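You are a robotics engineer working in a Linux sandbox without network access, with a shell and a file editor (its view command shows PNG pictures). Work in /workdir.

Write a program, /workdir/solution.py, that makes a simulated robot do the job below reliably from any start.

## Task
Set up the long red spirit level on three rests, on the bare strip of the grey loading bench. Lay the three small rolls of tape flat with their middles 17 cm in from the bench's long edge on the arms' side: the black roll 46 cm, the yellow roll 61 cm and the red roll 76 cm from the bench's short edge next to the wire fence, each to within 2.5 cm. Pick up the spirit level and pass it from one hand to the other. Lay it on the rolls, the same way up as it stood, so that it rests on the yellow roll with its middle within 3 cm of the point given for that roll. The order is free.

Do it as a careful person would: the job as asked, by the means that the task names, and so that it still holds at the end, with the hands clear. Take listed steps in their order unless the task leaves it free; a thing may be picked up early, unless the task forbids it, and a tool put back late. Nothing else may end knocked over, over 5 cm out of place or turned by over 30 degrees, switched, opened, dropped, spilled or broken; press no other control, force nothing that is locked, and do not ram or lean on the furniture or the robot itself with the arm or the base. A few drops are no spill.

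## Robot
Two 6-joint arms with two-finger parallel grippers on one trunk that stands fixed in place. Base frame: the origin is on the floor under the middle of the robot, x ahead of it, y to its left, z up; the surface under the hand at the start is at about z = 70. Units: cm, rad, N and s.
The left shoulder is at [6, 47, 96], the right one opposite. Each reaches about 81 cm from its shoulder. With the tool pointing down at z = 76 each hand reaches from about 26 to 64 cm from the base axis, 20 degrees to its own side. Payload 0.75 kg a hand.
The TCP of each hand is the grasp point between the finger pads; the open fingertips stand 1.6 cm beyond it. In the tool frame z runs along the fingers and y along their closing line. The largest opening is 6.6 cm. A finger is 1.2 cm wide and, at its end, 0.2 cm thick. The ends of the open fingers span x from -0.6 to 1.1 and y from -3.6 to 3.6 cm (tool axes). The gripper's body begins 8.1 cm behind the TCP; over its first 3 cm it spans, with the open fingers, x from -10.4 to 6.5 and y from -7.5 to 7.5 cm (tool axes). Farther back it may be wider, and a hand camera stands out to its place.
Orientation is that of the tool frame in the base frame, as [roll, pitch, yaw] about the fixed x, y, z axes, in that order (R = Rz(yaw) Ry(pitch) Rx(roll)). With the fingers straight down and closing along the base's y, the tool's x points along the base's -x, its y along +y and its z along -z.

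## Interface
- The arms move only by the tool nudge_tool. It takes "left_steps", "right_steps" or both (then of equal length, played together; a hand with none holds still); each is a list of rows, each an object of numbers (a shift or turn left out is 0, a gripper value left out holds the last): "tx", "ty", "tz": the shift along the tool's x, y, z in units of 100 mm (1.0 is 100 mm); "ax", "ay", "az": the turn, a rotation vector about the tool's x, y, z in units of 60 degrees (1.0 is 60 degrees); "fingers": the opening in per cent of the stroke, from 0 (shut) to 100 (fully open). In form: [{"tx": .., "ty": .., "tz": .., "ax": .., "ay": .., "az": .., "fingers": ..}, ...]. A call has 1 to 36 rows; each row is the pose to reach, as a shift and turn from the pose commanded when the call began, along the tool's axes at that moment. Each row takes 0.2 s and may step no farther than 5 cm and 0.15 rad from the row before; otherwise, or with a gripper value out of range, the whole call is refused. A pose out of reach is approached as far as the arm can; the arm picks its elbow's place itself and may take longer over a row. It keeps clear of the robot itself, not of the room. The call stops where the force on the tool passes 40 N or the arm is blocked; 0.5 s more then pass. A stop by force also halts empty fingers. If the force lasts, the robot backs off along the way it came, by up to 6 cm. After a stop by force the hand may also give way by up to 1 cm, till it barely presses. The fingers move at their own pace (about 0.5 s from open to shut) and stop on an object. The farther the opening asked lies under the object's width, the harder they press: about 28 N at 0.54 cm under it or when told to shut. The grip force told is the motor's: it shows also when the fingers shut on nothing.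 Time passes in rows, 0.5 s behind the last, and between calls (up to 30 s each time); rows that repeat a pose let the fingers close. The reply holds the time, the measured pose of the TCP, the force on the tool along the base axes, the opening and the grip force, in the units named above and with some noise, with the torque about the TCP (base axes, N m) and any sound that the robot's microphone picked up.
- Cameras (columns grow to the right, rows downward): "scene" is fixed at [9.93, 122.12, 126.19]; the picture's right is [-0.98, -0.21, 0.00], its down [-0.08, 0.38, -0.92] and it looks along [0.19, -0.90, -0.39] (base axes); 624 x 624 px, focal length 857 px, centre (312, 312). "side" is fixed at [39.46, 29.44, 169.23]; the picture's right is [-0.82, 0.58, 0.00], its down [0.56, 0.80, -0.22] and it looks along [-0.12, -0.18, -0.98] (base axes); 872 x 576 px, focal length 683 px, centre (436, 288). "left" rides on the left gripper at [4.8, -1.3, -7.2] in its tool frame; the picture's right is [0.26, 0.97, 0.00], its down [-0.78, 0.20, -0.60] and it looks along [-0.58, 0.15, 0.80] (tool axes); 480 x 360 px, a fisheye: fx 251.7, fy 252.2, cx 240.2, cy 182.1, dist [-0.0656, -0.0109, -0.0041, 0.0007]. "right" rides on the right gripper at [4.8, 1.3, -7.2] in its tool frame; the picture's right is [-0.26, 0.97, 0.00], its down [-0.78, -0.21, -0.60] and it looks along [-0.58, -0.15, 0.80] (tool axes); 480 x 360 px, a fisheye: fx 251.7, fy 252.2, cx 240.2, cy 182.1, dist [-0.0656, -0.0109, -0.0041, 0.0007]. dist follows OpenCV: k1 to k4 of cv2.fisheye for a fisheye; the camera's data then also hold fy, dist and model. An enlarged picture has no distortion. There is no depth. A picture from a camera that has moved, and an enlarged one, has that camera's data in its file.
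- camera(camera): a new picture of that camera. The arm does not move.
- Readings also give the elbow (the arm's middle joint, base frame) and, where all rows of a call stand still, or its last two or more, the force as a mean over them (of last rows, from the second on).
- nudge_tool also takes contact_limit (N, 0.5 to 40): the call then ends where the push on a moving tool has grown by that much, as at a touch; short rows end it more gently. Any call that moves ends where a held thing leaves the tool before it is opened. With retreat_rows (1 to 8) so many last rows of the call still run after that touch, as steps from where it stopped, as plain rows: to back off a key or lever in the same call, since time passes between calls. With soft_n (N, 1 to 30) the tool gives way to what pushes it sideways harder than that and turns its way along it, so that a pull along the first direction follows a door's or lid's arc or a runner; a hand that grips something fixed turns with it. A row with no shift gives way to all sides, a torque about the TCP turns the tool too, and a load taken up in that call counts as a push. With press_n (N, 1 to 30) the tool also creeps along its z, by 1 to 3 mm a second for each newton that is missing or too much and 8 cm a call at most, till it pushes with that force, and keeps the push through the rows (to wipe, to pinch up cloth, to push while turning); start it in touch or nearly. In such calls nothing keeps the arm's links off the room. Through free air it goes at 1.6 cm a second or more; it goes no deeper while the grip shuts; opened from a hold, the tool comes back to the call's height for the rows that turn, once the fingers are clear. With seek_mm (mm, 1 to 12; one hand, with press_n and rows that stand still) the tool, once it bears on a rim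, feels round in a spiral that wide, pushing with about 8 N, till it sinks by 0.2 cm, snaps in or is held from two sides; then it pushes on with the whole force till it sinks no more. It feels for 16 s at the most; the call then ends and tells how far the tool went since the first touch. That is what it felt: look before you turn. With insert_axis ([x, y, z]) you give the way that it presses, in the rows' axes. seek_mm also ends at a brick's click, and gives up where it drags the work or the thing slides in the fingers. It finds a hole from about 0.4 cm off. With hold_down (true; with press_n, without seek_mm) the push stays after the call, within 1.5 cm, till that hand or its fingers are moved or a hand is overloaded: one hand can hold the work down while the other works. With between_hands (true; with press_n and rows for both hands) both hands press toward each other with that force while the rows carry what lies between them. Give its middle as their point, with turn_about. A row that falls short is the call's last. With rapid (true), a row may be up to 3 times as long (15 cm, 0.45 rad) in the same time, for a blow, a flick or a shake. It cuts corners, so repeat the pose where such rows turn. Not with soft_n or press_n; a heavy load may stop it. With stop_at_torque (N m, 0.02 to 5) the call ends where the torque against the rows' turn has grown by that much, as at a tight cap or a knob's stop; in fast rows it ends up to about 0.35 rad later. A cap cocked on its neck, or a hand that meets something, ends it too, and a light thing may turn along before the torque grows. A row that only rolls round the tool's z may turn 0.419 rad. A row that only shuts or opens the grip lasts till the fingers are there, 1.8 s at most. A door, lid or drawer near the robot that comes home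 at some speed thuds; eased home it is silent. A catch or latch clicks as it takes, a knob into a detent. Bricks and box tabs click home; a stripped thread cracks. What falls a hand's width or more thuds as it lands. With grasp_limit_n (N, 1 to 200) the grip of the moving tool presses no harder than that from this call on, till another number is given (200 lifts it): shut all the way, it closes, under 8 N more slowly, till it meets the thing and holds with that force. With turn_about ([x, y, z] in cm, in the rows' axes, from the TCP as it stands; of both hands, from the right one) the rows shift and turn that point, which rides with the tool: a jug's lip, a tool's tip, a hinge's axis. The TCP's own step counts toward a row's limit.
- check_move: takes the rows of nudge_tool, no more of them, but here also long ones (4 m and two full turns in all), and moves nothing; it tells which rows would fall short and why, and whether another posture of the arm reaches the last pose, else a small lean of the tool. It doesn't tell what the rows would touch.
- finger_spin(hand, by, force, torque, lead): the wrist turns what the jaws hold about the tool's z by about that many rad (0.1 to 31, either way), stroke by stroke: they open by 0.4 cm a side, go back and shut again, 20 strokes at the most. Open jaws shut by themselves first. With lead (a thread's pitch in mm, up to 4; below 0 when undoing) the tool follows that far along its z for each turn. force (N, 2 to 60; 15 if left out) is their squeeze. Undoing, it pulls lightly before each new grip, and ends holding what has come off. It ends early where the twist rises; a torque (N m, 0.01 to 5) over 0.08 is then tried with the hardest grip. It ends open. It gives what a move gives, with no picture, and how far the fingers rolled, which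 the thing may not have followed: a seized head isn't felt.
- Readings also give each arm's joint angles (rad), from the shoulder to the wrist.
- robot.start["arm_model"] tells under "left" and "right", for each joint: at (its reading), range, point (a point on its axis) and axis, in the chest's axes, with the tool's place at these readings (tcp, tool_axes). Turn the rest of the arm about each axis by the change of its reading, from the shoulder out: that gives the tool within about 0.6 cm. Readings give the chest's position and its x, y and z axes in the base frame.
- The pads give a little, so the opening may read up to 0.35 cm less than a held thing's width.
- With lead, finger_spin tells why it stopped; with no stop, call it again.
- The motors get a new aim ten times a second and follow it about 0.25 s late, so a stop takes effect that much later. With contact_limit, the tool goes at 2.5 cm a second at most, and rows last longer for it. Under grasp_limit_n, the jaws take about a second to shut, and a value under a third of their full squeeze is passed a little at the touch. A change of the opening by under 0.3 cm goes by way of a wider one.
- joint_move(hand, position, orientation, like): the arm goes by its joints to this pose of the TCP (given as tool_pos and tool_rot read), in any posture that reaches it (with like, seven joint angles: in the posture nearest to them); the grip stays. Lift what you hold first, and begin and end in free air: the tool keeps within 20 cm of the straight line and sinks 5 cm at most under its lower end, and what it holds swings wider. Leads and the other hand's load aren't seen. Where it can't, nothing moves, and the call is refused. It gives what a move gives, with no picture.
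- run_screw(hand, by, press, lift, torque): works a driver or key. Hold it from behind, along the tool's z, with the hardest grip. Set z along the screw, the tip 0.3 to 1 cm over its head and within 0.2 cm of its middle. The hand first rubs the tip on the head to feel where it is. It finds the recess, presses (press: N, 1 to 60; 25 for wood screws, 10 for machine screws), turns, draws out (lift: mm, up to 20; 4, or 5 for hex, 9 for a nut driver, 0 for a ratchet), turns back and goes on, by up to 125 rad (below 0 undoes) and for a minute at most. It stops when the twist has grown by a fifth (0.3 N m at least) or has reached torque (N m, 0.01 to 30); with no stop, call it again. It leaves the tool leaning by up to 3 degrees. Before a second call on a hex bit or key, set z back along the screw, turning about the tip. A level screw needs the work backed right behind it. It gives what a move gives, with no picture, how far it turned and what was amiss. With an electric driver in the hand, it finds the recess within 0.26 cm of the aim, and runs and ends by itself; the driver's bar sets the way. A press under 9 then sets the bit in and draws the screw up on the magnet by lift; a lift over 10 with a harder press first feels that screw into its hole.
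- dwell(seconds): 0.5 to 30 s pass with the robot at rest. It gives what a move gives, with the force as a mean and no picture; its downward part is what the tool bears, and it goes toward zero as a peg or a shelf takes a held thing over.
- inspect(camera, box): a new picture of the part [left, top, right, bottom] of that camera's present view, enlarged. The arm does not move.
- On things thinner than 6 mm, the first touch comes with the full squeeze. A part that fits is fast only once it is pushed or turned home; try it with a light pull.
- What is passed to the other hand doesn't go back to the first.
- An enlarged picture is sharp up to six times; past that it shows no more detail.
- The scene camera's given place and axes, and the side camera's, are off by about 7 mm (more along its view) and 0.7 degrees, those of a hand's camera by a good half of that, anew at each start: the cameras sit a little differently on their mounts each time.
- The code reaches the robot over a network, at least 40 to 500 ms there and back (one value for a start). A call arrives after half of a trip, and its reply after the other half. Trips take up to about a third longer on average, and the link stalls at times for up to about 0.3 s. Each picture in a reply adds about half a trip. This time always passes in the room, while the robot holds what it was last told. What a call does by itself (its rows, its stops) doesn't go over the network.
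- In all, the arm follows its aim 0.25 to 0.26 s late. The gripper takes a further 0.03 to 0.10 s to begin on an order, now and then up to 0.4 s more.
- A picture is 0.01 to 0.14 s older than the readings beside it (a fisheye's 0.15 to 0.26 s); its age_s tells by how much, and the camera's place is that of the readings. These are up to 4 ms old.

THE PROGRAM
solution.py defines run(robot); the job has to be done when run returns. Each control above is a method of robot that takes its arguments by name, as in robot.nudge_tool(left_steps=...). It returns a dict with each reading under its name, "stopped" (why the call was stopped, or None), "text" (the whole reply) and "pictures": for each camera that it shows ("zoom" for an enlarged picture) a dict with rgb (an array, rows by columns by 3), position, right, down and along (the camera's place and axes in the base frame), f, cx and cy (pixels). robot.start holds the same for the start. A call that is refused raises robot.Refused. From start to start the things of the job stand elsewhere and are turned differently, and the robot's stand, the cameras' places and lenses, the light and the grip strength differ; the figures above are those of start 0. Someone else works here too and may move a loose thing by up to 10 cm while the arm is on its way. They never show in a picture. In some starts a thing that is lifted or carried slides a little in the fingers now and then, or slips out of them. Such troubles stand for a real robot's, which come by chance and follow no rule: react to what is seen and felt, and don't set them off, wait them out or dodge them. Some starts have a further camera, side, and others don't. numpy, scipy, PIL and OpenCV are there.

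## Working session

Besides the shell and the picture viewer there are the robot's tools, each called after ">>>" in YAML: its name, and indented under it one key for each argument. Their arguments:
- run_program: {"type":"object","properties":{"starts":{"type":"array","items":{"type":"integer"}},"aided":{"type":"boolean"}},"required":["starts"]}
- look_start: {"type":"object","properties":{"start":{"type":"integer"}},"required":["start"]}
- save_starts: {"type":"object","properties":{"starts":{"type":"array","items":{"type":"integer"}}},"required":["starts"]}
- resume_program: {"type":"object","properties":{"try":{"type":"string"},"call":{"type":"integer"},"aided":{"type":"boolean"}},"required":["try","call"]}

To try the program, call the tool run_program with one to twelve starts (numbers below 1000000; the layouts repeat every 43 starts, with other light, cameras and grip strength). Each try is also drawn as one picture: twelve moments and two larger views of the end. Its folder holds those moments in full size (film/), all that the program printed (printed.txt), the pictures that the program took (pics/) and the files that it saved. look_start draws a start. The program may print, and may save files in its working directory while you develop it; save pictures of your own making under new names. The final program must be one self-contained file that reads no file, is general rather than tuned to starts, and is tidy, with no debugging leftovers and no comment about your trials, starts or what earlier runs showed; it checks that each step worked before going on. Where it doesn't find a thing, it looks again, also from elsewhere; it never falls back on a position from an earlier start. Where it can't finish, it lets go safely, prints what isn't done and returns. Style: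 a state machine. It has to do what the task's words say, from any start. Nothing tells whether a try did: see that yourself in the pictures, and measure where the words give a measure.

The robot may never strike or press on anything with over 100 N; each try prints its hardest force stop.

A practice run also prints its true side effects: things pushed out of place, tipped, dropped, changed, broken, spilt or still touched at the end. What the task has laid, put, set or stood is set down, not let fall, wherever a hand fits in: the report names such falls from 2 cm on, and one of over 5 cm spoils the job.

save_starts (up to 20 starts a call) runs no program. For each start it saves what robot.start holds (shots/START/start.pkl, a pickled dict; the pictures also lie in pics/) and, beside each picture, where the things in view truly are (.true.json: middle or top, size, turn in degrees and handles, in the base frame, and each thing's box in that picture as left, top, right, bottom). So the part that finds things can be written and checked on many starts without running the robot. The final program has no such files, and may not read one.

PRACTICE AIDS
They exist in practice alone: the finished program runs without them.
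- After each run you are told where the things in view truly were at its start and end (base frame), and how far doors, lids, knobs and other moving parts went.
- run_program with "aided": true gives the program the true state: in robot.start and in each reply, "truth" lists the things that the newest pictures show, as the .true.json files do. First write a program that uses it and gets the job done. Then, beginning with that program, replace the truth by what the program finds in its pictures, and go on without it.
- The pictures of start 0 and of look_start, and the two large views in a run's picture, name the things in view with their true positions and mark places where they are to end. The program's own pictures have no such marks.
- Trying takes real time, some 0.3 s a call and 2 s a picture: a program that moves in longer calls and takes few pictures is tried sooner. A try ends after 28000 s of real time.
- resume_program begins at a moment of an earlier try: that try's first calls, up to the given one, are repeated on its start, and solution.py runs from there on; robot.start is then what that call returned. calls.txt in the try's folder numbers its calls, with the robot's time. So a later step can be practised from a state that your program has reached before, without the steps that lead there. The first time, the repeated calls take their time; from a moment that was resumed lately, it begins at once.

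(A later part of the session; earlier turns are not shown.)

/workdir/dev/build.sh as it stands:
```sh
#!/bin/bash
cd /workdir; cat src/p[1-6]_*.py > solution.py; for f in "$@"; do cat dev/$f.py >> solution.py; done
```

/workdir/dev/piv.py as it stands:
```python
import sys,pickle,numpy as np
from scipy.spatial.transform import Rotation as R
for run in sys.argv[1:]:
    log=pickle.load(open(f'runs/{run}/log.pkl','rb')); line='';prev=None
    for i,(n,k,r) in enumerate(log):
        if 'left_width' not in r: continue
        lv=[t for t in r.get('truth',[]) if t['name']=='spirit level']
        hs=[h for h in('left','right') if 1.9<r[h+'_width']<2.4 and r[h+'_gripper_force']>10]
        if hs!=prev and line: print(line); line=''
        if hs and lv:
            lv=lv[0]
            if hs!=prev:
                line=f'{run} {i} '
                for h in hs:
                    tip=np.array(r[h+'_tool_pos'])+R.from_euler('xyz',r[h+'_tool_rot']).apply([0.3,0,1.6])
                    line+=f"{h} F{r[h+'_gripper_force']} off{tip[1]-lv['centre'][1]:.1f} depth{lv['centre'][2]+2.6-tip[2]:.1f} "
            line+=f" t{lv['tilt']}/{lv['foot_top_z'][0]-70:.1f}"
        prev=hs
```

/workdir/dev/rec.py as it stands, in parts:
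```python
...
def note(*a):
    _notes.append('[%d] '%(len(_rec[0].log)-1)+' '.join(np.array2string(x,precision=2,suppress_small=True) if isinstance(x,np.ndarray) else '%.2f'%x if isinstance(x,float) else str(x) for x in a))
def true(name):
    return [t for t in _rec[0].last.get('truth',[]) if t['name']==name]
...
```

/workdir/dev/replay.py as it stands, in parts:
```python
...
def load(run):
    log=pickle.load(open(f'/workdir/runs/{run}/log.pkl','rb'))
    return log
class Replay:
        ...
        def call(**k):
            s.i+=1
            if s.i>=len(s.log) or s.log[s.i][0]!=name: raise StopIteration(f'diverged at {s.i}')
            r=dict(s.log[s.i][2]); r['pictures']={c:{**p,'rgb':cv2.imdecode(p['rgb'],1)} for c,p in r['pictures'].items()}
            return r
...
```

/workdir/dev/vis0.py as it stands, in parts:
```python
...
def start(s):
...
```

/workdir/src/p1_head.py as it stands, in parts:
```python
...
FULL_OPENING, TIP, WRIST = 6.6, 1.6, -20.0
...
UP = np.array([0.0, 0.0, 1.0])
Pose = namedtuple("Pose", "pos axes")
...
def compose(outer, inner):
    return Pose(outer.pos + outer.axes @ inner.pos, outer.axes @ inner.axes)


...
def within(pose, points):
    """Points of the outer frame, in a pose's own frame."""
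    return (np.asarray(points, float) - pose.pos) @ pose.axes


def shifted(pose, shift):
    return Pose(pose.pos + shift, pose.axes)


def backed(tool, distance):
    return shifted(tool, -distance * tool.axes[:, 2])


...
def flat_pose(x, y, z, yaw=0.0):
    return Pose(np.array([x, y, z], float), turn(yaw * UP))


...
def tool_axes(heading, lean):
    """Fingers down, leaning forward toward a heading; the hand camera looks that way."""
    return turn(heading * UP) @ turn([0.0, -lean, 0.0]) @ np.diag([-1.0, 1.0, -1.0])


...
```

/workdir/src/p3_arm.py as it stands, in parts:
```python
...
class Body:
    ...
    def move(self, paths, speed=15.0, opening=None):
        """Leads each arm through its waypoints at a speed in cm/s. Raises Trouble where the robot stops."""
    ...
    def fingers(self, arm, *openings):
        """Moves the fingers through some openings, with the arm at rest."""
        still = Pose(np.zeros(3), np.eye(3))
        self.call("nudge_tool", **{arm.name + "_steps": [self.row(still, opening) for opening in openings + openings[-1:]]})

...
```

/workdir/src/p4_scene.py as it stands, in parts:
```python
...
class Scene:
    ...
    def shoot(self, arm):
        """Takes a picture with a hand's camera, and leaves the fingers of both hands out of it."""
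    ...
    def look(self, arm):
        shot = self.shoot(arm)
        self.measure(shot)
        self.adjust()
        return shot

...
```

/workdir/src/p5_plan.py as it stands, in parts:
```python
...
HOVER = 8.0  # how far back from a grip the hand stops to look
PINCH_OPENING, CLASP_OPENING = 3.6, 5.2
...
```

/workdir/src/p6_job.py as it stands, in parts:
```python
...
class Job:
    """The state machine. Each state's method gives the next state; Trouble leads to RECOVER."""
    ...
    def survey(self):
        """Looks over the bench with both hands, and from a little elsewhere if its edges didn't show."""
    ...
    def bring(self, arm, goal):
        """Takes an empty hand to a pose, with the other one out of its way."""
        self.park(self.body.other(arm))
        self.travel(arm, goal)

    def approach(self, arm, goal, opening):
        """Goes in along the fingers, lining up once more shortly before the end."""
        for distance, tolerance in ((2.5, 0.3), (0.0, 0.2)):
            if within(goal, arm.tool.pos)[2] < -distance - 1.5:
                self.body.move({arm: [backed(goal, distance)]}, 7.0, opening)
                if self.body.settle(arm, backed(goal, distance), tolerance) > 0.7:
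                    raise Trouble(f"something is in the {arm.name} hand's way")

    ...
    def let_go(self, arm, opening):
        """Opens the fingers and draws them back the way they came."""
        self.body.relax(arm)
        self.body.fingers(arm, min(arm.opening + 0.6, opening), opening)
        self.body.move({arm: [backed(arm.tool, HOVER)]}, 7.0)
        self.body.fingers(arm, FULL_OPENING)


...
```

```bash
cd /workdir && python dev/piv.py 007_start3 007_start2 006_start4 006_start20 | cut -c1-330; cut -c1-260 runs/007_start3/notes.txt | grep -v settle | sed -n 70,110p; python - <<'E'
import pickle,numpy as np
s=pickle.load(open('shots/3/start.pkl','rb'))
for k in('left','right'):
    m=s['arm_model'][k]; print(k); print(np.round(m['range'],2).tolist()); print(np.round(m['at'],2).tolist())
E
cat start0/pics/000_side.true.json 2>/dev/null | head -5; ls shots/3 shots/3/pics; cat dev/e3.py | head -60
```

```text
007_start3 107 left F26.9 off4.4 depth2.7  t1/0.0 t0/1.7 t1/2.3 t0/4.7 t0/4.7 t1/3.9 t1/3.9 t1/3.9 t1/3.9 t1/1.9 t1/1.3 t1/0.0 t0/0.0 t0/0.0 t0/0.0 t0/0.0 t0/0.0
007_start3 141 left F27.3 off4.4 depth2.7  t0/0.0 t1/1.5 t1/1.9 t1/4.6 t1/4.6 t1/4.6 t0/2.0 t0/1.5 t1/0.0 t1/0.0 t0/0.0 t0/0.0
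007_start3 167 left F27.3 off4.2 depth2.9  t0/0.0 t1/1.4 t0/2.3 t1/4.6 t1/4.6 t1/4.6 t1/4.6 t1/4.6 t1/1.8 t1/1.5 t1/0.9 t1/0.0 t0/0.0 t0/0.0 t0/0.0 t0/0.0 t0/0.0
007_start3 201 left F27.2 off4.2 depth2.7  t0/0.0 t0/1.6 t0/2.2 t0/4.6 t0/4.6 t1/3.2 t0/4.1 t0/4.5 t0/4.6 t0/4.7 t1/2.5 t1/1.6 t0/1.2 t1/0.0 t1/0.0 t0/0.0 t0/0.0 t0/0.0 t0/0.0
007_start3 238 left F26.8 off4.3 depth2.9  t0/0.0 t1/1.4 t0/2.2 t0/4.8 t0/4.8 t0/4.4 t1/4.2 t1/4.1 t1/4.1 t1/4.0 t1/4.0 t1/4.0 t1/3.9 t1/3.9
007_start3 254 left F26.7 off3.8 depth2.4 right F27.2 off-8.2 depth3.7  t1/3.8 t1/3.7
007_start3 256 right F27.3 off-8.2 depth2.5  t7/0.0 t7/0.0 t7/0.0 t7/0.0 t7/0.0 t9/0.0 t10/0.0 t6/0.0 t4/0.3 t1/1.4 t1/1.6 t1/1.7
007_start3 284 right F27.2 off-4.6 depth3.4  t0/1.9 t2/1.6 t6/0.0 t8/0.0 t8/0.0 t8/0.0 t8/0.0 t11/0.0 t6/0.0 t5/0.0 t1/1.4 t0/1.9 t0/1.9 t0/1.9
007_start3 317 right F27.4 off-4.5 depth3.4  t0/1.9 t2/1.5 t6/0.0 t8/0.0 t8/0.0 t9/0.0 t5/3.4 t5/0.0 t4/0.0 t4/0.0 t1/0.0 t1/0.0
007_start2 111 right F33.2 off-3.5 depth3.2  t0/0.0 t1/0.7 t0/2.2 t1/4.9 t1/4.9 t1/4.4 t0/5.1 t0/5.3 t0/5.3 t0/5.4 t0/5.4 t0/5.5 t0/5.5 t0/5.5 t0/5.5
007_start2 128 left F33.1 off8.6 depth2.9 right F33.2 off-3.6 depth3.3  t1/5.6 t1/5.6
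007_start2 130 left F32.6 off8.6 depth2.8  t1/5.5 t1/5.5 t1/5.5 t1/5.5 t1/5.6 t1/3.9 t1/2.8 t1/1.8 t1/1.9 t0/1.9
006_start4 24 right F33.2 off-3.8 depth2.6  t0/0.0 t1/1.9 t1/2.1 t1/0.2
006_start4 38 right F33.0 off-7.1 depth2.9  t0/0.0 t1/1.6 t1/1.9 t2/0.0
006_start4 50 right F33.3 off0.4 depth4.0  t0/0.0 t2/1.1 t1/1.5 t1/0.2
006_start4 66 right F32.7 off-3.9 depth2.7  t0/0.0 t1/1.8 t0/2.2 t1/0.0
006_start20 25 right F33.3 off-4.0 depth2.0  t0/0.0 t1/2.3 t1/2.5 t1/0.1
006_start20 38 right F33.1 off-6.6 depth2.7  t0/0.0 t1/1.6 t1/2.0 t1/0.3
006_start20 50 right F33.0 off0.3 depth3.7  t0/0.0 t1/1.2 t1/1.6 t2/1.0
006_start20 62 right F33.0 off-1.5 depth3.1  t0/0.0 t2/0.9 t1/1.5 t2/1.0
[260] hand_over TROUBLE the right hand's camera doesn't show the level where it is held
[273]    look right y[46.6  5.1 70. ] r[51.  20.5 70. ] l[47.1  5.3 74.4] yaw89.4 tip0.0 [0] | T[51.8,20.2,70.9] T[47.3,-9.8,70.9] T[47.1,4.7,70.9] L[47.4,5.1,74.5] y89.0 t0
[273] t409 RECOVER -> CHOOSE  T[51.8,20.2,70.9] T[47.3,-9.8,70.9] T[47.1,4.7,70.9] L[47.4,5.1,74.5] y89.0 t0
[273] t409 CHOOSE -> PICK level right lean0.50 h89>90 from[47.1  5.3 74.4] to[35.5  5.3 72.6] merit6.6 
[277]    look right y[46.5  5.1 70. ] r[51.  20.6 70. ] l[46.7  5.4 74.5] yaw89.7 tip0.0 [0] | T[51.8,20.2,70.9] T[47.3,-9.8,70.9] T[47.1,4.7,70.9] L[47.4,5.1,74.5] y89.0 t0
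[282]    look right y[46.5  5.2 70. ] r[51.1 20.7 70. ] l[46.8  5.8 74.4] yaw89.5 tip0.0 [] | T[51.8,20.2,70.9] T[47.3,-9.8,70.9] T[47.1,4.7,70.9] L[47.4,5.1,74.5] y89.0 t0
[284] t427 PICK -> CARRY w2.15 F27.2 held[46.9  5.9 74.4] T[51.8,20.2,71.0] T[47.3,-9.8,70.9] T[47.1,4.8,70.9] L[47.5,5.1,74.5] y90.0 t0
[290] follow_level TROUBLE the right hand's camera doesn't show the level where it is held
[290] carry TROUBLE the right hand's camera doesn't show the level where it is held
[303]    look right y[46.5  5.1 70. ] r[51.8 20.7 70. ] l[47.3  6.2 74.4] yaw89.3 tip0.0 [0] | T[52.4,20.3,70.9] T[47.3,-9.8,70.9] T[47.1,4.8,70.9] L[47.8,5.8,74.5] y89.0 t0
[303] t452 RECOVER -> CHOOSE  T[52.4,20.3,70.9] T[47.3,-9.8,70.9] T[47.1,4.8,70.9] L[47.8,5.8,74.5] y89.0 t0
[303] t452 CHOOSE -> PICK level right lean0.50 h89>90 from[47.3  6.2 74.4] to[35.5  5.3 72.6] merit6.6 
[306]    look right y[46.5  5.1 70. ] r[51.8 20.8 70. ] l[47.3  6.3 74.5] yaw89.4 tip0.0 [0] | T[52.4,20.3,70.9] T[47.3,-9.8,70.9] T[47.1,4.8,70.9] L[47.8,5.8,74.5] y89.0 t0
[314]    look right r[51.8 20.9 70. ] l[47.3  6.7 74.4] yaw89.4 tip0.0 [] | T[52.4,20.3,70.9] T[47.3,-9.8,70.9] T[47.1,4.8,70.9] L[47.8,5.8,74.5] y89.0 t0
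[317] t471 PICK -> CARRY w2.16 F27.4 held[47.4  6.7 74.5] T[52.4,20.3,70.9] T[47.3,-9.8,70.9] T[47.1,4.8,70.9] L[48.0,5.8,74.5] y89.0 t0
[323]    follow right [36.48 -7.73 77.14] shift [-13.1   -0.9    0.53] turn [-0.13  9.03 -0.29] | T[52.6,20.3,70.9] T[47.3,-9.8,70.9] T[47.1,4.8,70.9] L[36.1,4.4,75.9] y90.0 t9
[324] t482 CARRY -> LAY w2.19 F26.6 held[35.9  5.5 77.9] T[52.6,20.3,70.9] T[47.3,-9.8,70.9] T[47.1,4.8,70.9] L[35.5,17.7,78.1] y90.0 t5
[334]    look right y[46.5  5.1 70. ] r[51.9 20.7 70. ] l[34.7 18.9 72.5] yaw90.9 tip0.0 [0] | T[52.6,20.3,70.9] T[47.3,-9.8,70.9] T[47.1,4.8,70.9] L[35.4,17.3,72.6] y91.0 t0
[334] t496 LAY -> CHOOSE  T[52.6,20.3,70.9] T[47.3,-9.8,70.9] T[47.1,4.8,70.9] L[35.4,17.3,72.6] y91.0 t0
[334] t496 CHOOSE -> PICK red left lean0.10 h-30>-33 from[51.5 20.6 70. ] to[46.5 20.3 70. ] merit6.6 
[338]    look left y[46.5  5.1 70. ] r[51.9 20.7 70. ]  [] | T[52.6,20.3,70.9] T[47.3,-9.8,70.9] T[47.1,4.8,70.9] L[35.4,17.3,72.6] y91.0 t0
[341] pick TROUBLE something is in the left hand's way
[347]    look left y[46.5  5.1 70. ] r[51.9 20.7 70. ]  [] | T[52.6,20.3,70.9] T[47.3,-9.8,70.9] T[47.1,4.8,70.9] L[35.4,17.3,72.6] y91.0 t0
[347] t518 RECOVER -> CHOOSE  T[52.6,20.3,70.9] T[47.3,-9.8,70.9] T[47.1,4.8,70.9] L[35.4,17.3,72.6] y91.0 t0
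[347] t518 CHOOSE -> PICK red left lean0.10 h-30>-33 from[51.9 20.7 70. ] to[46.5 20.3 70. ] merit6.6 
[350]    look left y[46.5  5.1 70. ] r[52.  20.7 70. ]  [] | T[52.6,20.3,70.9] T[47.3,-9.8,70.9] T[47.1,4.8,70.9] L[35.4,17.3,72.6] y91.0 t0
[354] t529 PICK -> CARRY w1.28 F26.6 held[52.2 20.5 70.1] T[52.9,20.1,71.1] tilt2 T[47.3,-9.8,70.9] T[47.1,4.8,70.9] L[35.4,17.3,72.6] y91.0 t0
[357] t533 CARRY -> LAY w1.28 F27.0 held[46.6 20.3 72.5] T[47.3,19.8,73.4] tilt2 T[47.3,-9.8,70.9] T[47.1,4.8,70.9] L[35.4,17.3,72.6] y91.0 t0
[371]    look left r[46.7 20.1 70. ]  [] | T[47.3,19.7,70.9] T[47.3,-9.8,70.9] T[47.1,4.8,70.9] L[35.4,17.3,72.6] y91.0 t0
[371] t550 LAY -> CHOOSE  T[47.3,19.7,70.9] T[47.3,-9.8,70.9] T[47.1,4.8,70.9] L[35.4,17.3,72.6] y91.0 t0
[371] t550 CHOOSE -> FINISH  
[372] t554 FINISH -> END bench[ 29.84 -55.8   70.  ] 0.27 edges[15, 2] b[46.8 -9.5 70. ] y[46.5  5.1 70. ] r[46.7 20.1 70. ] l[34.7 18.9 72.5] left[ 0.8  0.2  0.5 -2.8  0.7 -1.3] right[-1.2 -0.4 -0.2  4.3  1.9 -2.1] T[47.3,19.7,70.9] T[47.3,-9.8,70.9] T[47.1,4
left
[[-3.05, 3.05], [-1.82, 1.22], [0.0, 0.0], [0.03, 3.11], [-3.05, 3.05], [-1.83, 2.2], [-3.05, 3.05]]
[0.43, 0.18, 0.0, 1.45, -0.0, 1.52, 0.43]
right
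[[-3.05, 3.05], [-1.82, 1.22], [0.0, 0.0], [0.03, 3.11], [-3.05, 3.05], [-1.83, 2.2], [-3.05, 3.05]]
[0.92, 0.35, 0.0, 1.35, -0.0, 1.46, 0.91]
shots/3:
pics
start.pkl

shots/3/pics:
000_left.json
000_left.png
000_left.true.json
000_right.json
000_right.png
000_right.true.json
000_scene.json
000_scene.png
000_scene.true.json
000_side.json
000_side.png
000_side.true.json
def survey(body,scene):
    P=lambda x,y,z,h,l:Pose(np.array([x,y,z],float),tool_axes(h,l))
    shots=[]
    for r,l in ((P(34,-14,92,0,-0.2),P(34,14,92,0,-0.2)),(P(38,-25,88,1.3,0.2),P(36,32,90,0.3,-0.1)),(P(35,-40,88,-0.5,-0.1),P(38,25,88,-1.3,0.2))):
        body.move({body.right:[r],body.left:[l]},opening=FULL_OPENING)
        shots+=[scene.shoot(a) for a in body.arms]
    scene.calibrate(shots)
    for s in shots: note(s.arm.name,{k:len(v) for k,v in s.edges.items()},{k:v.round(1).tolist() for k,v in s.rolls.items()})
    xc,yc,_=true('loading bench bare strip')[0]['top']
    note('bench err',scene.bench.pos-[xc-14.5,yc-61,70],math.degrees(yaw_of(scene.bench)))
    for c in GOAL_ALONG:
        if scene.roll(c) is not None: note(c,min((scene.roll(c)-t['centre'][:2] for t in true('insulating tape')),key=np.linalg.norm))
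    for a in body.arms: note(a.name,np.degrees(a.errors[:6]),a.errors[6:9],np.array(a.finger_shifts).ravel())
    lv=None
    for s in shots:
        f=find_level(s.view,scene.area())
        if f:
            note('level',f.pose.pos-true('spirit level')[0]['centre'],math.degrees(yaw_of(f.pose)),f.support,f.count)
            if lv is None or f.count>lv.count: lv=f
    return lv.pose
def run(robot):
    body=Body(robot); scene=Scene(body)
    lv=survey(body,scene)
    arm=body.right if lv.pos[1]<0 else body.left; o=body.other(arm)
    body.move({o:[Pose(np.array([30,o.side*42,96.]),tool_axes(0,0))]})
    for off,lean,depth in ((4,0.5,2.4),(7,0.35,2.6),(0,0.35,3.6),(4,0.0,2.6)):
        ax=tool_axes(-arm.side*math.pi/2,lean)
        def grasp(lv):
            yaw=(yaw_of(lv))%math.pi-math.pi/2; A=turn(yaw*UP)
            return Pose(lv.pos+A@np.array([0,arm.side*off,2.6-depth])-A@ax@np.array([0.3,0,TIP]),A@ax)
        g=grasp(lv); hov=shifted(g,[0,0,9])
        body.move({arm:[shifted(arm.tool,[0,0,2]),hov]},opening=FULL_OPENING)
        s=scene.look(arm); f=fit_level(s.view,lv,[2,1.5,0.15,0,0.005,0.1],(12,6,3,2)); lv=f.pose; g=grasp(lv)
        note('hover fit',f.pose.pos-true('spirit level')[0]['centre'],f.support,f.count)
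        body.move({arm:[shifted(g,[0,0,4]),g]},speed=6,opening=5.0); note('arrive',arm.tool.pos-g.pos); note('settle',body.settle(arm,g),np.degrees(turn_of(arm.tool.axes@g.axes.T)))
        body.fingers(arm,3.5,2.6,0,0); note('off',off,'width',arm.opening,robot.last[arm.name+'_gripper_force'],true('spirit level'))
        try:
            body.move({arm:[shifted(g,[1.0,0,3.0])]},speed=5); note('lift',arm.tool.pos-g.pos,robot.last[arm.name+'_wrist_force'],true('spirit level'))
            body.call('dwell',seconds=5); note('5s',arm.opening,true('spirit level'))
            body.call('camera',camera='scene'); body.call('camera',camera=arm.name)
            body.move({arm:[shifted(g,[1.0,0,-0.1])]},speed=4); note('down',arm.tool.pos-g.pos,true('spirit level'))
        except Trouble as t: note(t)
        body.fingers(arm,2.5,3.0,5.0); lv=shifted(lv,[1,0,0])
        body.move({arm:[shifted(g,[1.0,0,6])]},speed=6); note('after',true('spirit level'))
```

```bash
cd /workdir && cat > dev/e4.py <<'E'


def run(robot):
    job=Job(robot); body,scene,planner=job.body,job.scene,job.planner
    job.survey()
    def L(): 
        t=true('spirit level'); return '%s yaw%s tilt%s low%s'%(t[0]['centre'],t[0]['yaw'],t[0]['tilt'],t[0]['foot_top_z']) if t else None
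    def grip_of(arm,off,lean,depth):
        axes=tool_axes(math.pi/2*(1.0-arm.side),-lean)
        return Pose(np.array([arm.side*off,0,2.6-depth])-axes@[0.3,0,TIP],axes)
    lane=compose(scene.bench,flat_pose(7.0,within(scene.bench,np.zeros(3))[1],2.6,math.pi/2))
    tests=[('left',0,0.45,1.0,None,0),('left',2.3,0.45,3.5,None,1),('right',2.3,0.45,3.5,None,1),('right',3.5,0.45,3.5,None,0),('right',5,0.45,3.5,None,0),('right',7,0.45,3.5,None,1),('right',2.3,0.45,3.5,18,0),
           ('left',5,0.45,3.5,None,0),('left',7,0.45,3.5,None,0)]
    for name,off,lean,depth,limit,pics in tests:
        arm=getattr(body,name); grip=grip_of(arm,off,lean,depth)
        job.bring(arm,backed(compose(scene.level,grip),HOVER))
        shot=scene.look(arm); lv=shot.level or scene.level
        note('TEST',name,off,lean,depth,limit,'seen',shot.level.pos if shot.level else None,L(),'q',arm.joints)
        if pics:
            job.approach(arm,backed(compose(lv,grip),3.5),CLASP_OPENING); s2=scene.look(arm); note('  near',s2.level.pos if s2.level else None)
        job.approach(arm,compose(lv,grip),CLASP_OPENING)
        row={'fingers':0.0}
        body.fingers(arm,2.9)
        body.call('nudge_tool',**{name+'_steps':[row,row]},grasp_limit_n=limit or 200)
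        note('  width',arm.opening,robot.last[name+'_gripper_force'],L())
        goal=lv
        if depth>2:
            up=shifted(compose(lv,grip),4.5*UP); body.move({arm:[up]},5.0); note('  lifted',L())
            goal=lane; g=compose(goal,grip); body.move({arm:[shifted(g,4.5*UP)]},9.0); note('  moved',L())
            body.call('dwell',seconds=3); note('  3s',arm.opening,L())
            s=scene.shoot(arm)
            if pics: body.call('camera',camera='scene')
            body.move({arm:[shifted(g,-0.15*UP)]},4.0); note('  down',L())
        job.let_go(arm,CLASP_OPENING); body.call('nudge_tool',**{name+'_steps':[{'fingers':100.0}]},grasp_limit_n=200)
        scene.level=goal; note('  after',L())
E
dev/build.sh e4 rec; cat dev/pics.py
```

```text
import sys,pickle,cv2,numpy as np
from PIL import Image
run=sys.argv[1]; log=pickle.load(open(f'runs/{run}/log.pkl','rb')); idx=list(map(int,sys.argv[2:])); T=[]
for i in idx:
    while not log[i][2]['pictures']: i-=1
    for c,p in log[i][2]['pictures'].items():
        im=cv2.resize(cv2.imdecode(p['rgb'],1),(560,420)); cv2.putText(im,f'{i} {c}',(4,16),0,0.6,(255,255,0),1); T.append(im)
while len(T)%3: T.append(0*T[0])
Image.fromarray(np.vstack([np.hstack(T[i:i+3]) for i in range(0,len(T),3)])).save('my/pics.png')
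```

>>> run_program:
  starts: [3]
  aided: true

```text
start 3: the program ran to its end; ended at 322 s after 211 calls; force stops 0; side effects: spirit level went back to the first hand; picture: runs/008_start3/film.png
truly, at the start (base frame, cm): insulating tape middle [43.3, 27.5, 70.9], turned 159.0 degrees; loading bench bare strip top [44.5, 5.0, 70.0], turned 90.0 degrees; insulating tape middle [40.2, -27.7, 70.9], turned 105.0 degrees; insulating tape middle [41.0, 2.3, 70.9], turned -73.0 degrees; spirit level middle [31.2, 18.8, 72.6], turned 90.0 degrees; battery cell middle [73.2, 23.8, 84.7], turned 90.0 degrees; battery cell middle [73.3, 36.2, 84.7], turned 90.0 degrees; microfibre cloth middle [44.7, 51.8, 70.3], its own corners [[35.5, 61.6, 70.3], [34.9, 43.0, 70.3], [53.5, 42.4, 70.3], [54.1, 60.9, 70.3]], 100% lying open; battery cell middle [73.2, 11.3, 84.7], turned 90.0 degrees; battery cell middle [73.3, 48.6, 84.7], turned 90.0 degrees; battery cell middle [73.3, -13.6, 84.7], turned 90.0 degrees; battery cell middle [73.3, -1.2, 84.7], turned 90.0 degrees; battery cell middle [73.3, -26.1, 84.7], turned 90.0 degrees
truly, at the end (base frame, cm): insulating tape middle [43.3, 27.5, 70.9], turned 159.0 degrees; loading bench bare strip top [44.5, 5.0, 70.0], turned 90.0 degrees; insulating tape middle [40.2, -27.7, 70.9], turned 105.0 degrees; insulating tape middle [43.9, 2.1, 70.9], turned -76.0 degrees; spirit level middle [37.3, -0.4, 72.6], turned 90.0 degrees; battery cell middle [73.2, 11.3, 84.7], turned 90.0 degrees; battery cell middle [73.2, 23.8, 84.7], turned 90.0 degrees; battery cell middle [73.3, -1.2, 84.7], turned 90.0 degrees; microfibre cloth middle [44.7, 51.8, 70.3], its own corners [[35.5, 61.6,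 70.3], [34.9, 43.0, 70.3], [53.5, 42.4, 70.3], [54.1, 60.9, 70.3]], 100% lying open; battery cell middle [73.3, -38.5, 84.7], turned 90.0 degrees; battery cell middle [73.3, 36.2, 84.7], turned 90.0 degrees; battery cell middle [73.3, -13.6, 84.7], turned 90.0 degrees
```

```bash
cd /workdir && cut -c1-220 runs/008_start3/notes.txt; cat runs/008_start3/printed.txt
```

```text
[33] TEST left 0 0.45 1.00 None seen [30.37 18.85 72.62] [31.2, 18.8, 72.6] yaw90.0 tilt0 low[70.0, 75.2] q [0.53 0.16 2.34 0.84 0.51 1.47]
[38]   width 2.18 26.90 [31.3, 18.7, 72.6] yaw90.0 tilt0 low[70.0, 75.2]
[43]   after [31.3, 18.7, 72.6] yaw90.0 tilt0 low[70.0, 75.2]
[46] TEST left 2.30 0.45 3.50 None seen [30.58 18.99 72.63] [31.3, 18.7, 72.6] yaw90.0 tilt0 low[70.0, 75.2] q [0.47 0.22 2.39 0.99 0.48 1.23]
[50]   near [30.69 18.79 72.58]
[53]   width 2.18 26.90 [31.3, 18.7, 72.6] yaw90.0 tilt0 low[70.0, 75.2]
[54]   lifted [30.9, 19.2, 76.6] yaw90.0 tilt1 low[74.0, 79.2]
[55]   moved [37.3, 0.2, 76.7] yaw91.0 tilt3 low[72.8, 80.5]
[56]   3s 2.18 [37.4, 0.2, 76.7] yaw91.0 tilt3 low[72.9, 80.5]
[60]   down [37.9, -0.9, 74.4] yaw91.0 tilt2 low[71.4, 77.4]
[65]   after [38.2, -0.8, 72.6] yaw88.0 tilt0 low[70.0, 75.2]
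[69] TEST right 2.30 0.45 3.50 None seen [37.93 -0.37 72.63] [38.2, -0.8, 72.6] yaw88.0 tilt0 low[70.0, 75.2] q [0.83 0.59 1.7  0.47 0.57 2.01]
[73]   near [37.67 -0.14 72.53]
[77]   width 2.18 26.80 [38.4, -0.8, 72.6] yaw89.0 tilt0 low[70.0, 75.2]
[78]   lifted [38.2, -1.5, 75.6] yaw88.0 tilt1 low[72.8, 78.5]
[79]   moved [37.1, -0.5, 76.9] yaw90.0 tilt0 low[74.3, 79.6]
[80]   3s 2.18 [37.1, -0.5, 77.0] yaw90.0 tilt0 low[74.4, 79.7]
[84]   down [37.4, 0.0, 73.4] yaw90.0 tilt1 low[70.2, 76.5]
[89]   after [37.3, 0.0, 72.6] yaw91.0 tilt0 low[70.0, 75.2]
[92] TEST right 3.50 0.45 3.50 None seen [36.69  0.44 72.64] [37.3, 0.0, 72.6] yaw91.0 tilt0 low[70.0, 75.2] q [0.81 0.57 1.75 0.52 0.55 1.93]
[97]   width 2.15 27.10 [37.4, 0.0, 72.6] yaw91.0 tilt0 low[70.0, 75.2]
[98]   lifted [36.9, -0.4, 75.9] yaw92.0 tilt1 low[73.0, 78.7]
[99]   moved [37.0, -0.3, 76.9] yaw91.0 tilt0 low[74.2, 79.5]
[100]   3s 2.15 [37.0, -0.3, 76.9] yaw91.0 tilt0 low[74.3, 79.6]
[103]   down [37.4, 0.1, 73.2] yaw90.0 tilt1 low[70.2, 76.2]
[108]   after [37.5, 0.2, 72.6] yaw91.0 tilt0 low[70.0, 75.2]
[111] TEST right 5 0.45 3.50 None seen [36.9   0.6  72.62] [37.5, 0.2, 72.6] yaw91.0 tilt0 low[70.0, 75.2] q [0.78 0.54 1.8  0.53 0.55 1.89]
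[116]   width 2.15 27.20 [37.5, 0.3, 72.6] yaw91.0 tilt0 low[70.0, 75.2]
[117]   lifted [37.1, -0.6, 75.3] yaw91.0 tilt2 low[72.2, 78.5]
[118]   moved [37.2, -0.4, 76.8] yaw90.0 tilt1 low[73.7, 79.9]
[119]   3s 2.15 [37.1, -0.4, 76.9] yaw90.0 tilt1 low[73.8, 79.9]
[122]   down [37.7, 0.1, 73.1] yaw90.0 tilt0 low[70.4, 75.7]
[127]   after [37.9, 0.1, 72.6] yaw90.0 tilt0 low[70.0, 75.2]
[130] TEST right 7 0.45 3.50 None seen [37.22  0.49 72.6 ] [37.9, 0.1, 72.6] yaw90.0 tilt0 low[70.0, 75.2] q [0.75 0.51 1.86 0.56 0.54 1.82]
[135]   near [37.21 -2.29 72.51]
[138]   width 2.17 27.00 [37.9, 0.1, 72.6] yaw90.0 tilt0 low[70.0, 75.2]
[139]   lifted [37.4, -0.7, 75.1] yaw89.0 tilt7 low[70.0, 80.3]
[140]   moved [37.0, -0.6, 75.9] yaw90.0 tilt7 low[70.4, 81.4]
[141]   3s 2.17 [36.9, -0.6, 76.0] yaw90.0 tilt7 low[70.5, 81.5]
[145]   down [37.4, 0.0, 73.1] yaw90.0 tilt1 low[70.0, 76.3]
[150]   after [37.5, 0.0, 72.6] yaw90.0 tilt0 low[70.0, 75.2]
[153] TEST right 2.30 0.45 3.50 18 seen [36.86  0.46 72.63] [37.5, 0.0, 72.6] yaw90.0 tilt0 low[70.0, 75.2] q [0.83 0.58 1.7  0.48 0.57 1.99]
[161]   width 2.20 15.90 [37.3, 0.0, 72.6] yaw91.0 tilt0 low[70.0, 75.3]
[162]   lifted [37.3, -0.5, 76.0] yaw90.0 tilt1 low[73.2, 78.9]
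[163]   moved [37.3, -0.4, 77.0] yaw90.0 tilt1 low[74.3, 79.7]
[164]   3s 2.20 [37.2, -0.4, 77.1] yaw90.0 tilt1 low[74.4, 79.8]
[167]   down [37.7, 0.4, 73.4] yaw90.0 tilt2 low[70.2, 76.6]
[172]   after [37.5, 0.5, 72.6] yaw90.0 tilt0 low[70.0, 75.2]
[176] TEST left 5 0.45 3.50 None seen [36.62  0.71 72.61] [37.5, 0.5, 72.6] yaw90.0 tilt0 low[70.0, 75.2] q [0.73 0.54 1.79 0.66 0.56 1.86]
[180]   width 2.19 26.50 [37.4, 0.4, 72.6] yaw90.0 tilt0 low[70.0, 75.2]
[181]   lifted [36.5, 1.3, 74.7] yaw90.0 tilt2 low[71.2, 78.2]
[182]   moved [36.9, 0.4, 76.1] yaw90.0 tilt1 low[73.1, 79.0]
[183]   3s 2.19 [37.0, 0.3, 76.3] yaw90.0 tilt1 low[73.4, 79.2]
[186]   down [37.5, 0.0, 72.6] yaw90.0 tilt1 low[70.0, 75.2]
[191]   after [37.6, 0.1, 72.6] yaw90.0 tilt0 low[70.0, 75.2]
[194] TEST left 7 0.45 3.50 None seen [37.01  0.59 72.62] [37.6, 0.1, 72.6] yaw90.0 tilt0 low[70.0, 75.2] q [0.7  0.5  1.86 0.7  0.55 1.79]
[200]   width 2.16 27.00 [37.5, 0.1, 72.6] yaw90.0 tilt0 low[70.0, 75.2]
[201]   lifted [37.1, 0.6, 74.9] yaw90.0 tilt6 low[70.0, 79.7]
[202]   moved [36.9, -0.2, 75.9] yaw90.0 tilt7 low[70.5, 81.4]
[203]   3s 2.16 [36.8, -0.1, 76.0] yaw90.0 tilt7 low[70.5, 81.5]
[206]   down [37.4, -0.7, 73.3] yaw90.0 tilt2 low[70.0, 76.6]
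[211]   after [37.3, -0.4, 72.6] yaw90.0 tilt0 low[70.0, 75.2]
```

View /workdir/runs/008_start3/film.png

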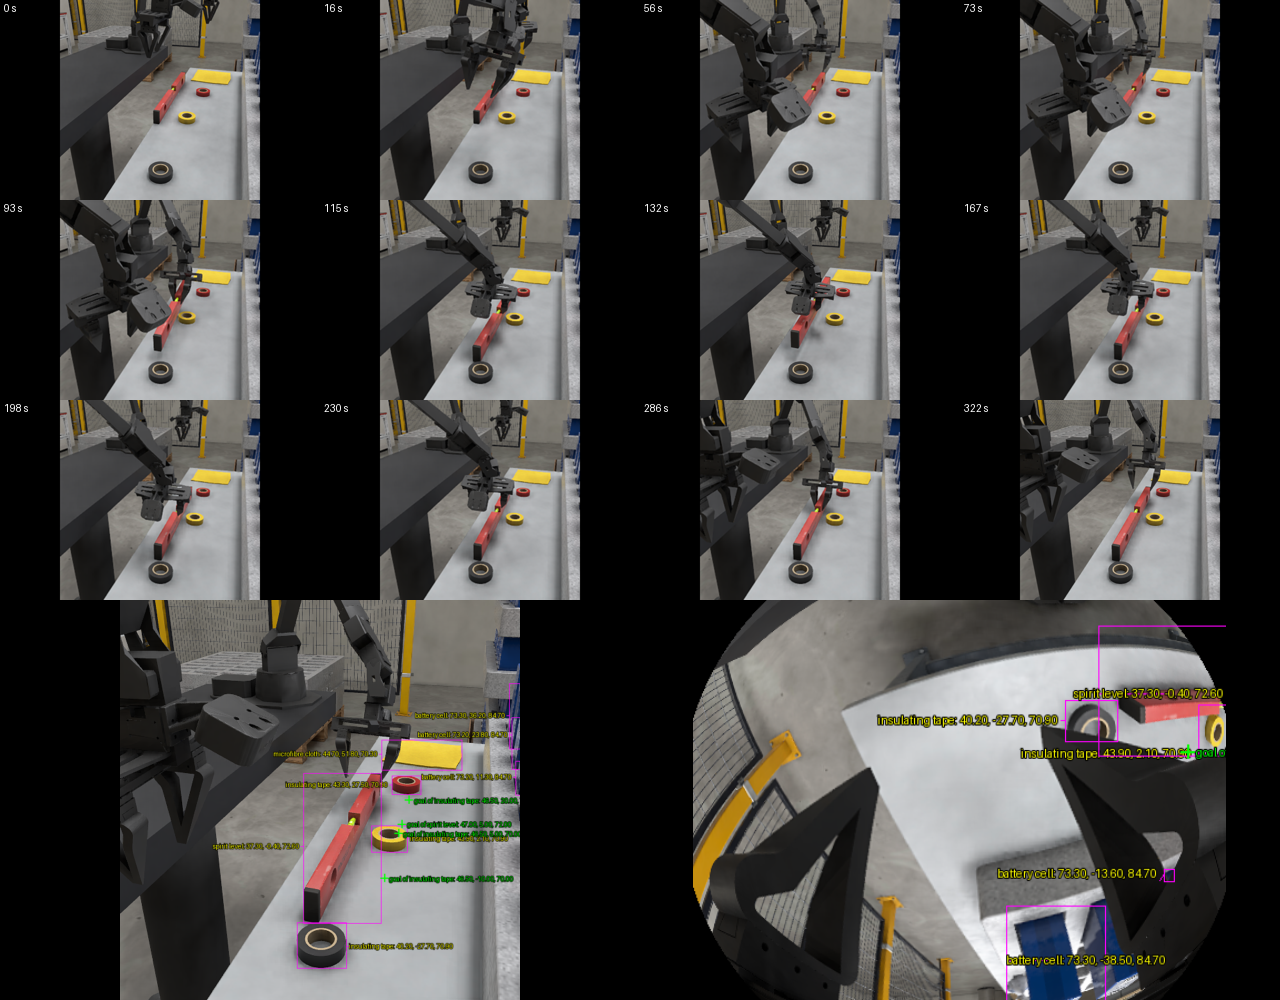

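```bash
cd /workdir && python dev/pics.py 008_start3 46 50 58 59 69 82 135 143 144
```

```text
(no output)
```

View /workdir/my/pics.png

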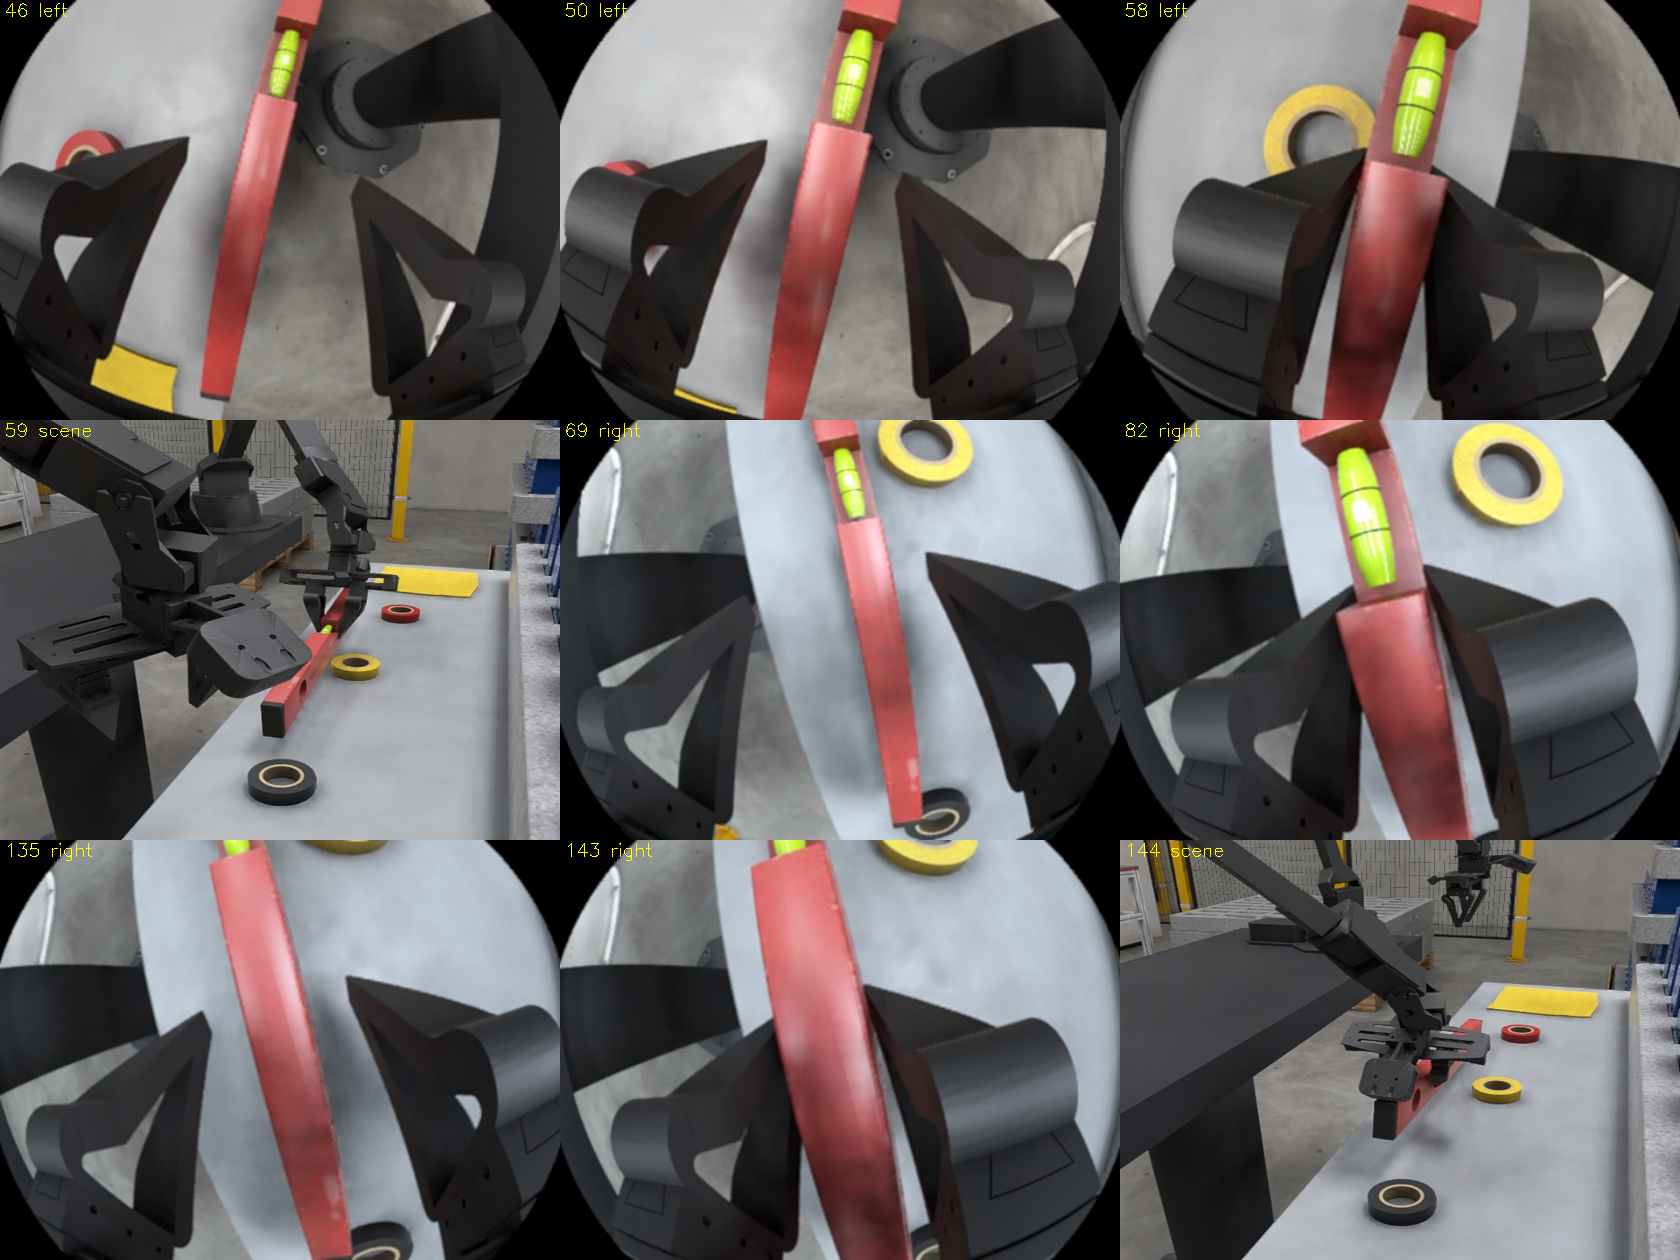

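```bash
cd /workdir && cat dev/fake.py dev/replay.py; python - <<'E'
import json
L=json.load(open('dev/layouts.json'))
print(L[0] if isinstance(L,list) else list(L.items())[0])
E
```

```text
# kinematic stand-in: the planner and the state machine on the saved layouts, with perfect sight
import sys,json,time,pickle; sys.path.insert(0,'dev')
exec(''.join(open(f).read() for f in sorted(__import__('glob').glob('src/p[1-6]_*.py'))))
np.set_printoptions(linewidth=200,suppress=True,precision=1)
L=json.load(open('dev/layouts.json'))
class Fake:
    class Refused(Exception): pass
    def __init__(s,l):
        s.start=pickle.load(open(f"shots/{l['s']}/start.pkl",'rb')); s.arms={n:Arm(s.start,n) for n in('left','right')}
        s.cmd={n:a.tool for n,a in s.arms.items()}; s.w={n:6.6 for n in s.arms}; s.t=0; s.calls=0; s.pics=0
        s.th={c:flat_pose(*r,70) for c,r in zip(ROLLS,l['rolls'])}; s.th[LEVEL]=flat_pose(*l['level'],math.radians(l['yaw'])) if not l.get('tip') else tipped(flat_pose(*l['level'][:2],71.1,math.radians(l['yaw'])),l['tip']); s.held={}; s.min5=9; s.maxq=0; s.short=0
    def reply(s):
        r={'stopped':None}
        for n,a in s.arms.items():
            t=a.tool; r[n+'_tool_pos']=t.pos; r[n+'_tool_rot']=Rotation.from_matrix(t.axes).as_euler('xyz'); r[n+'_joint angles']=np.insert(a.joints,2,0); r[n+'_width']=s.w[n]
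        return r
    def nudge_tool(s,**k):
        s.calls+=1
        for key,rows in k.items():
            n=key[:-6]; a=s.arms[n]; o=s.cmd[n]; last=o; assert len(rows)<=36
            for r in rows:
                p=compose(o,Pose(10*np.array([r['tx'],r['ty'],r['tz']]),turn(np.radians(60)*np.array([r['ax'],r['ay'],r['az']]))))
                assert np.linalg.norm(p.pos-last.pos)<5 and np.linalg.norm(turn_of(p.axes@last.axes.T))<0.15
                last=p; q=a.solve_chain(p,a.joints)
                if q is None: s.short+=1; continue
                s.maxq=max(s.maxq,np.abs(q-a.joints).max()); a.joints=a.joints+np.sign(q-a.joints)*np.maximum(np.abs(q-a.joints)-JOINT_LAG,0); s.min5=min(s.min5,q[4])
                if n in s.held: s.th[s.held[n][0]]=compose(a.tool,s.held[n][1])
                if 'fingers' in r:
                    w=r['fingers']*0.066
                    if w==0 and n not in s.held:
                        th=min(s.th,key=lambda t:np.linalg.norm(np.maximum(np.abs(within(s.th[t],a.tool.pos))-(LEVEL_HALF if t==LEVEL else 2),0))); s.held[n]=(th,compose(inverse(a.tool),s.th[th]))
                        s.w[n]=1.5 if th!=LEVEL else 2*LEVEL_HALF[np.abs(s.held[n][1].axes[1]).argmax()]
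                    elif w>0: s.held.pop(n,None); s.w[n]=w
            s.cmd[n]=last
        s.t+=0.2*len(rows)+0.8
        return s.reply()
def play(l,verbose=False):
    f=Fake(l); job=Job(f); sc=job.scene; out=[]
    def see(arm=None):
        f.pics+=1; f.t+=1.5
        sc.bench=flat_pose(l['xc']-14.5,l['yc']-61,70); sc.slack=1.5; sc.marks=[f.th[c].pos[:2] for c in ROLLS]; sc.mark_of={c:i for i,c in enumerate(ROLLS)}
        p=f.th[LEVEL]; sc.level=tipped(flat_pose(*p.pos,yaw_of(p)),tip_of(p))
        if l['cloth']: sc.cloth=np.all(np.abs(CLOTH_GRID[:,:2]-l['cloth'][:2])<9.3,axis=1)
    sc.shoot=see; sc.look=see; sc.calibrate=lambda s:None; sc.pose_in=lambda s,t:sc.pose(t); sc.follow_level=lambda a,g:f.th[LEVEL]; job.bench_known=lambda:True
    pick=job.pick
    def p2():
        m=job.move; t=compose(m.start,m.grip); g=compose(m.goal,m.grip); H=lambda p:round(math.degrees(math.atan2(-p.axes[0,1],p.axes[1,1])))
        out.append(f"{m.thing[0]}{m.arm.name[0].upper()} l{math.acos(-t.axes[2,2]):.2f} {H(t)}>{H(g)} m{job.planner.pick_merit(m):.1f}"+('' if apart(m.goal.pos,sc.goal(m.thing).pos)<0.1 else f' to{within(sc.bench,m.goal.pos)}'))
        return pick()
    job.pick=p2
    route=job.planner.route
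    def r2(arm,goal,points,lifts,without=()):
        w=route(arm,goal,points,lifts,without)
        if without and (w[0].pos[2]-min(arm.tool.pos[2],goal.pos[2])>2.4) and without[0]!=LEVEL: out.append('lift%.1f'%(w[0].pos[2]-arm.tool.pos[2]))
        return w
    job.planner.route=r2
    t0=time.process_time(); globals()['print']=lambda *a:out.append(' '.join(map(str,a)).replace('Done: the level rests on the three rolls.','OK')); job.run(); del globals()['print']
    print(l['s'],' | '.join(out),f't{f.t:.0f} c{f.calls} p{f.pics} cpu{time.process_time()-t0:.1f} q5 {f.min5:.2f} dq {f.maxq:.2f} short {f.short}',flush=True)
if __name__=='__main__':
    for s in (map(int,sys.argv[1:]) if sys.argv[1:] else range(43)): play(L[s])
# replays a logged run through the program that made it, and stores every hand picture with its calibrated pose
import sys,pickle,os,cv2,numpy as np
def load(run):
    log=pickle.load(open(f'/workdir/runs/{run}/log.pkl','rb'))
    return log
class Replay:
    class Refused(Exception): pass
    def __init__(s,log): s.log=log; s.i=0; s.start=log[0][2]
    def __getattr__(s,name):
        def call(**k):
            s.i+=1
            if s.i>=len(s.log) or s.log[s.i][0]!=name: raise StopIteration(f'diverged at {s.i}')
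            r=dict(s.log[s.i][2]); r['pictures']={c:{**p,'rgb':cv2.imdecode(p['rgb'],1)} for c,p in r['pictures'].items()}
            return r
        return call
if __name__=='__main__':
    g={}; exec(open(sys.argv[1]).read().split('# ---- development wrapper')[0],g)
    for run in sys.argv[2:]:
        log=load(run); r=Replay(log); job=g['Job'](r); out=[]; sc=job.scene
        shoot=sc.shoot; follow=sc.follow_level
        def sh(arm):
            s=shoot(arm); out.append(dict(i=r.i,arm=arm.name,shot=s,free=np.packbits(s.view.free>0),guess=None,opening=arm.opening,known=sc.level and tuple(sc.level),level_rests=list(sc.level_rests))); return s
        def fo(arm,guess):
            try: return follow(arm,guess)
            finally: out[-1]['guess']=tuple(guess)
        sc.shoot=sh; sc.follow_level=fo
        try: job.run()
        except StopIteration as e: print(e)
        for o in out:
            s=o.pop('shot'); o['pose']=tuple(s.camera()[0]); o['pic']=log[o['i']][2]['pictures'][o['arm']]; o['truth']=log[o['i']][2].get('truth'); o['area']=sc.area(); o['bench']=tuple(sc.bench)
        pickle.dump(out,open(f'/workdir/runs/{run}/views.pkl','wb')); print(run,len(out))
{'s': 0, 'xc': 44.5, 'yc': 5.0, 'rolls': [[49.1, -17.2], [48.7, 3.3], [35.0, 41.7]], 'level': [39.6, -2.3, 72.6], 'yaw': 90.0, 'cloth': [44.8, 51.8, 70.4]}
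```

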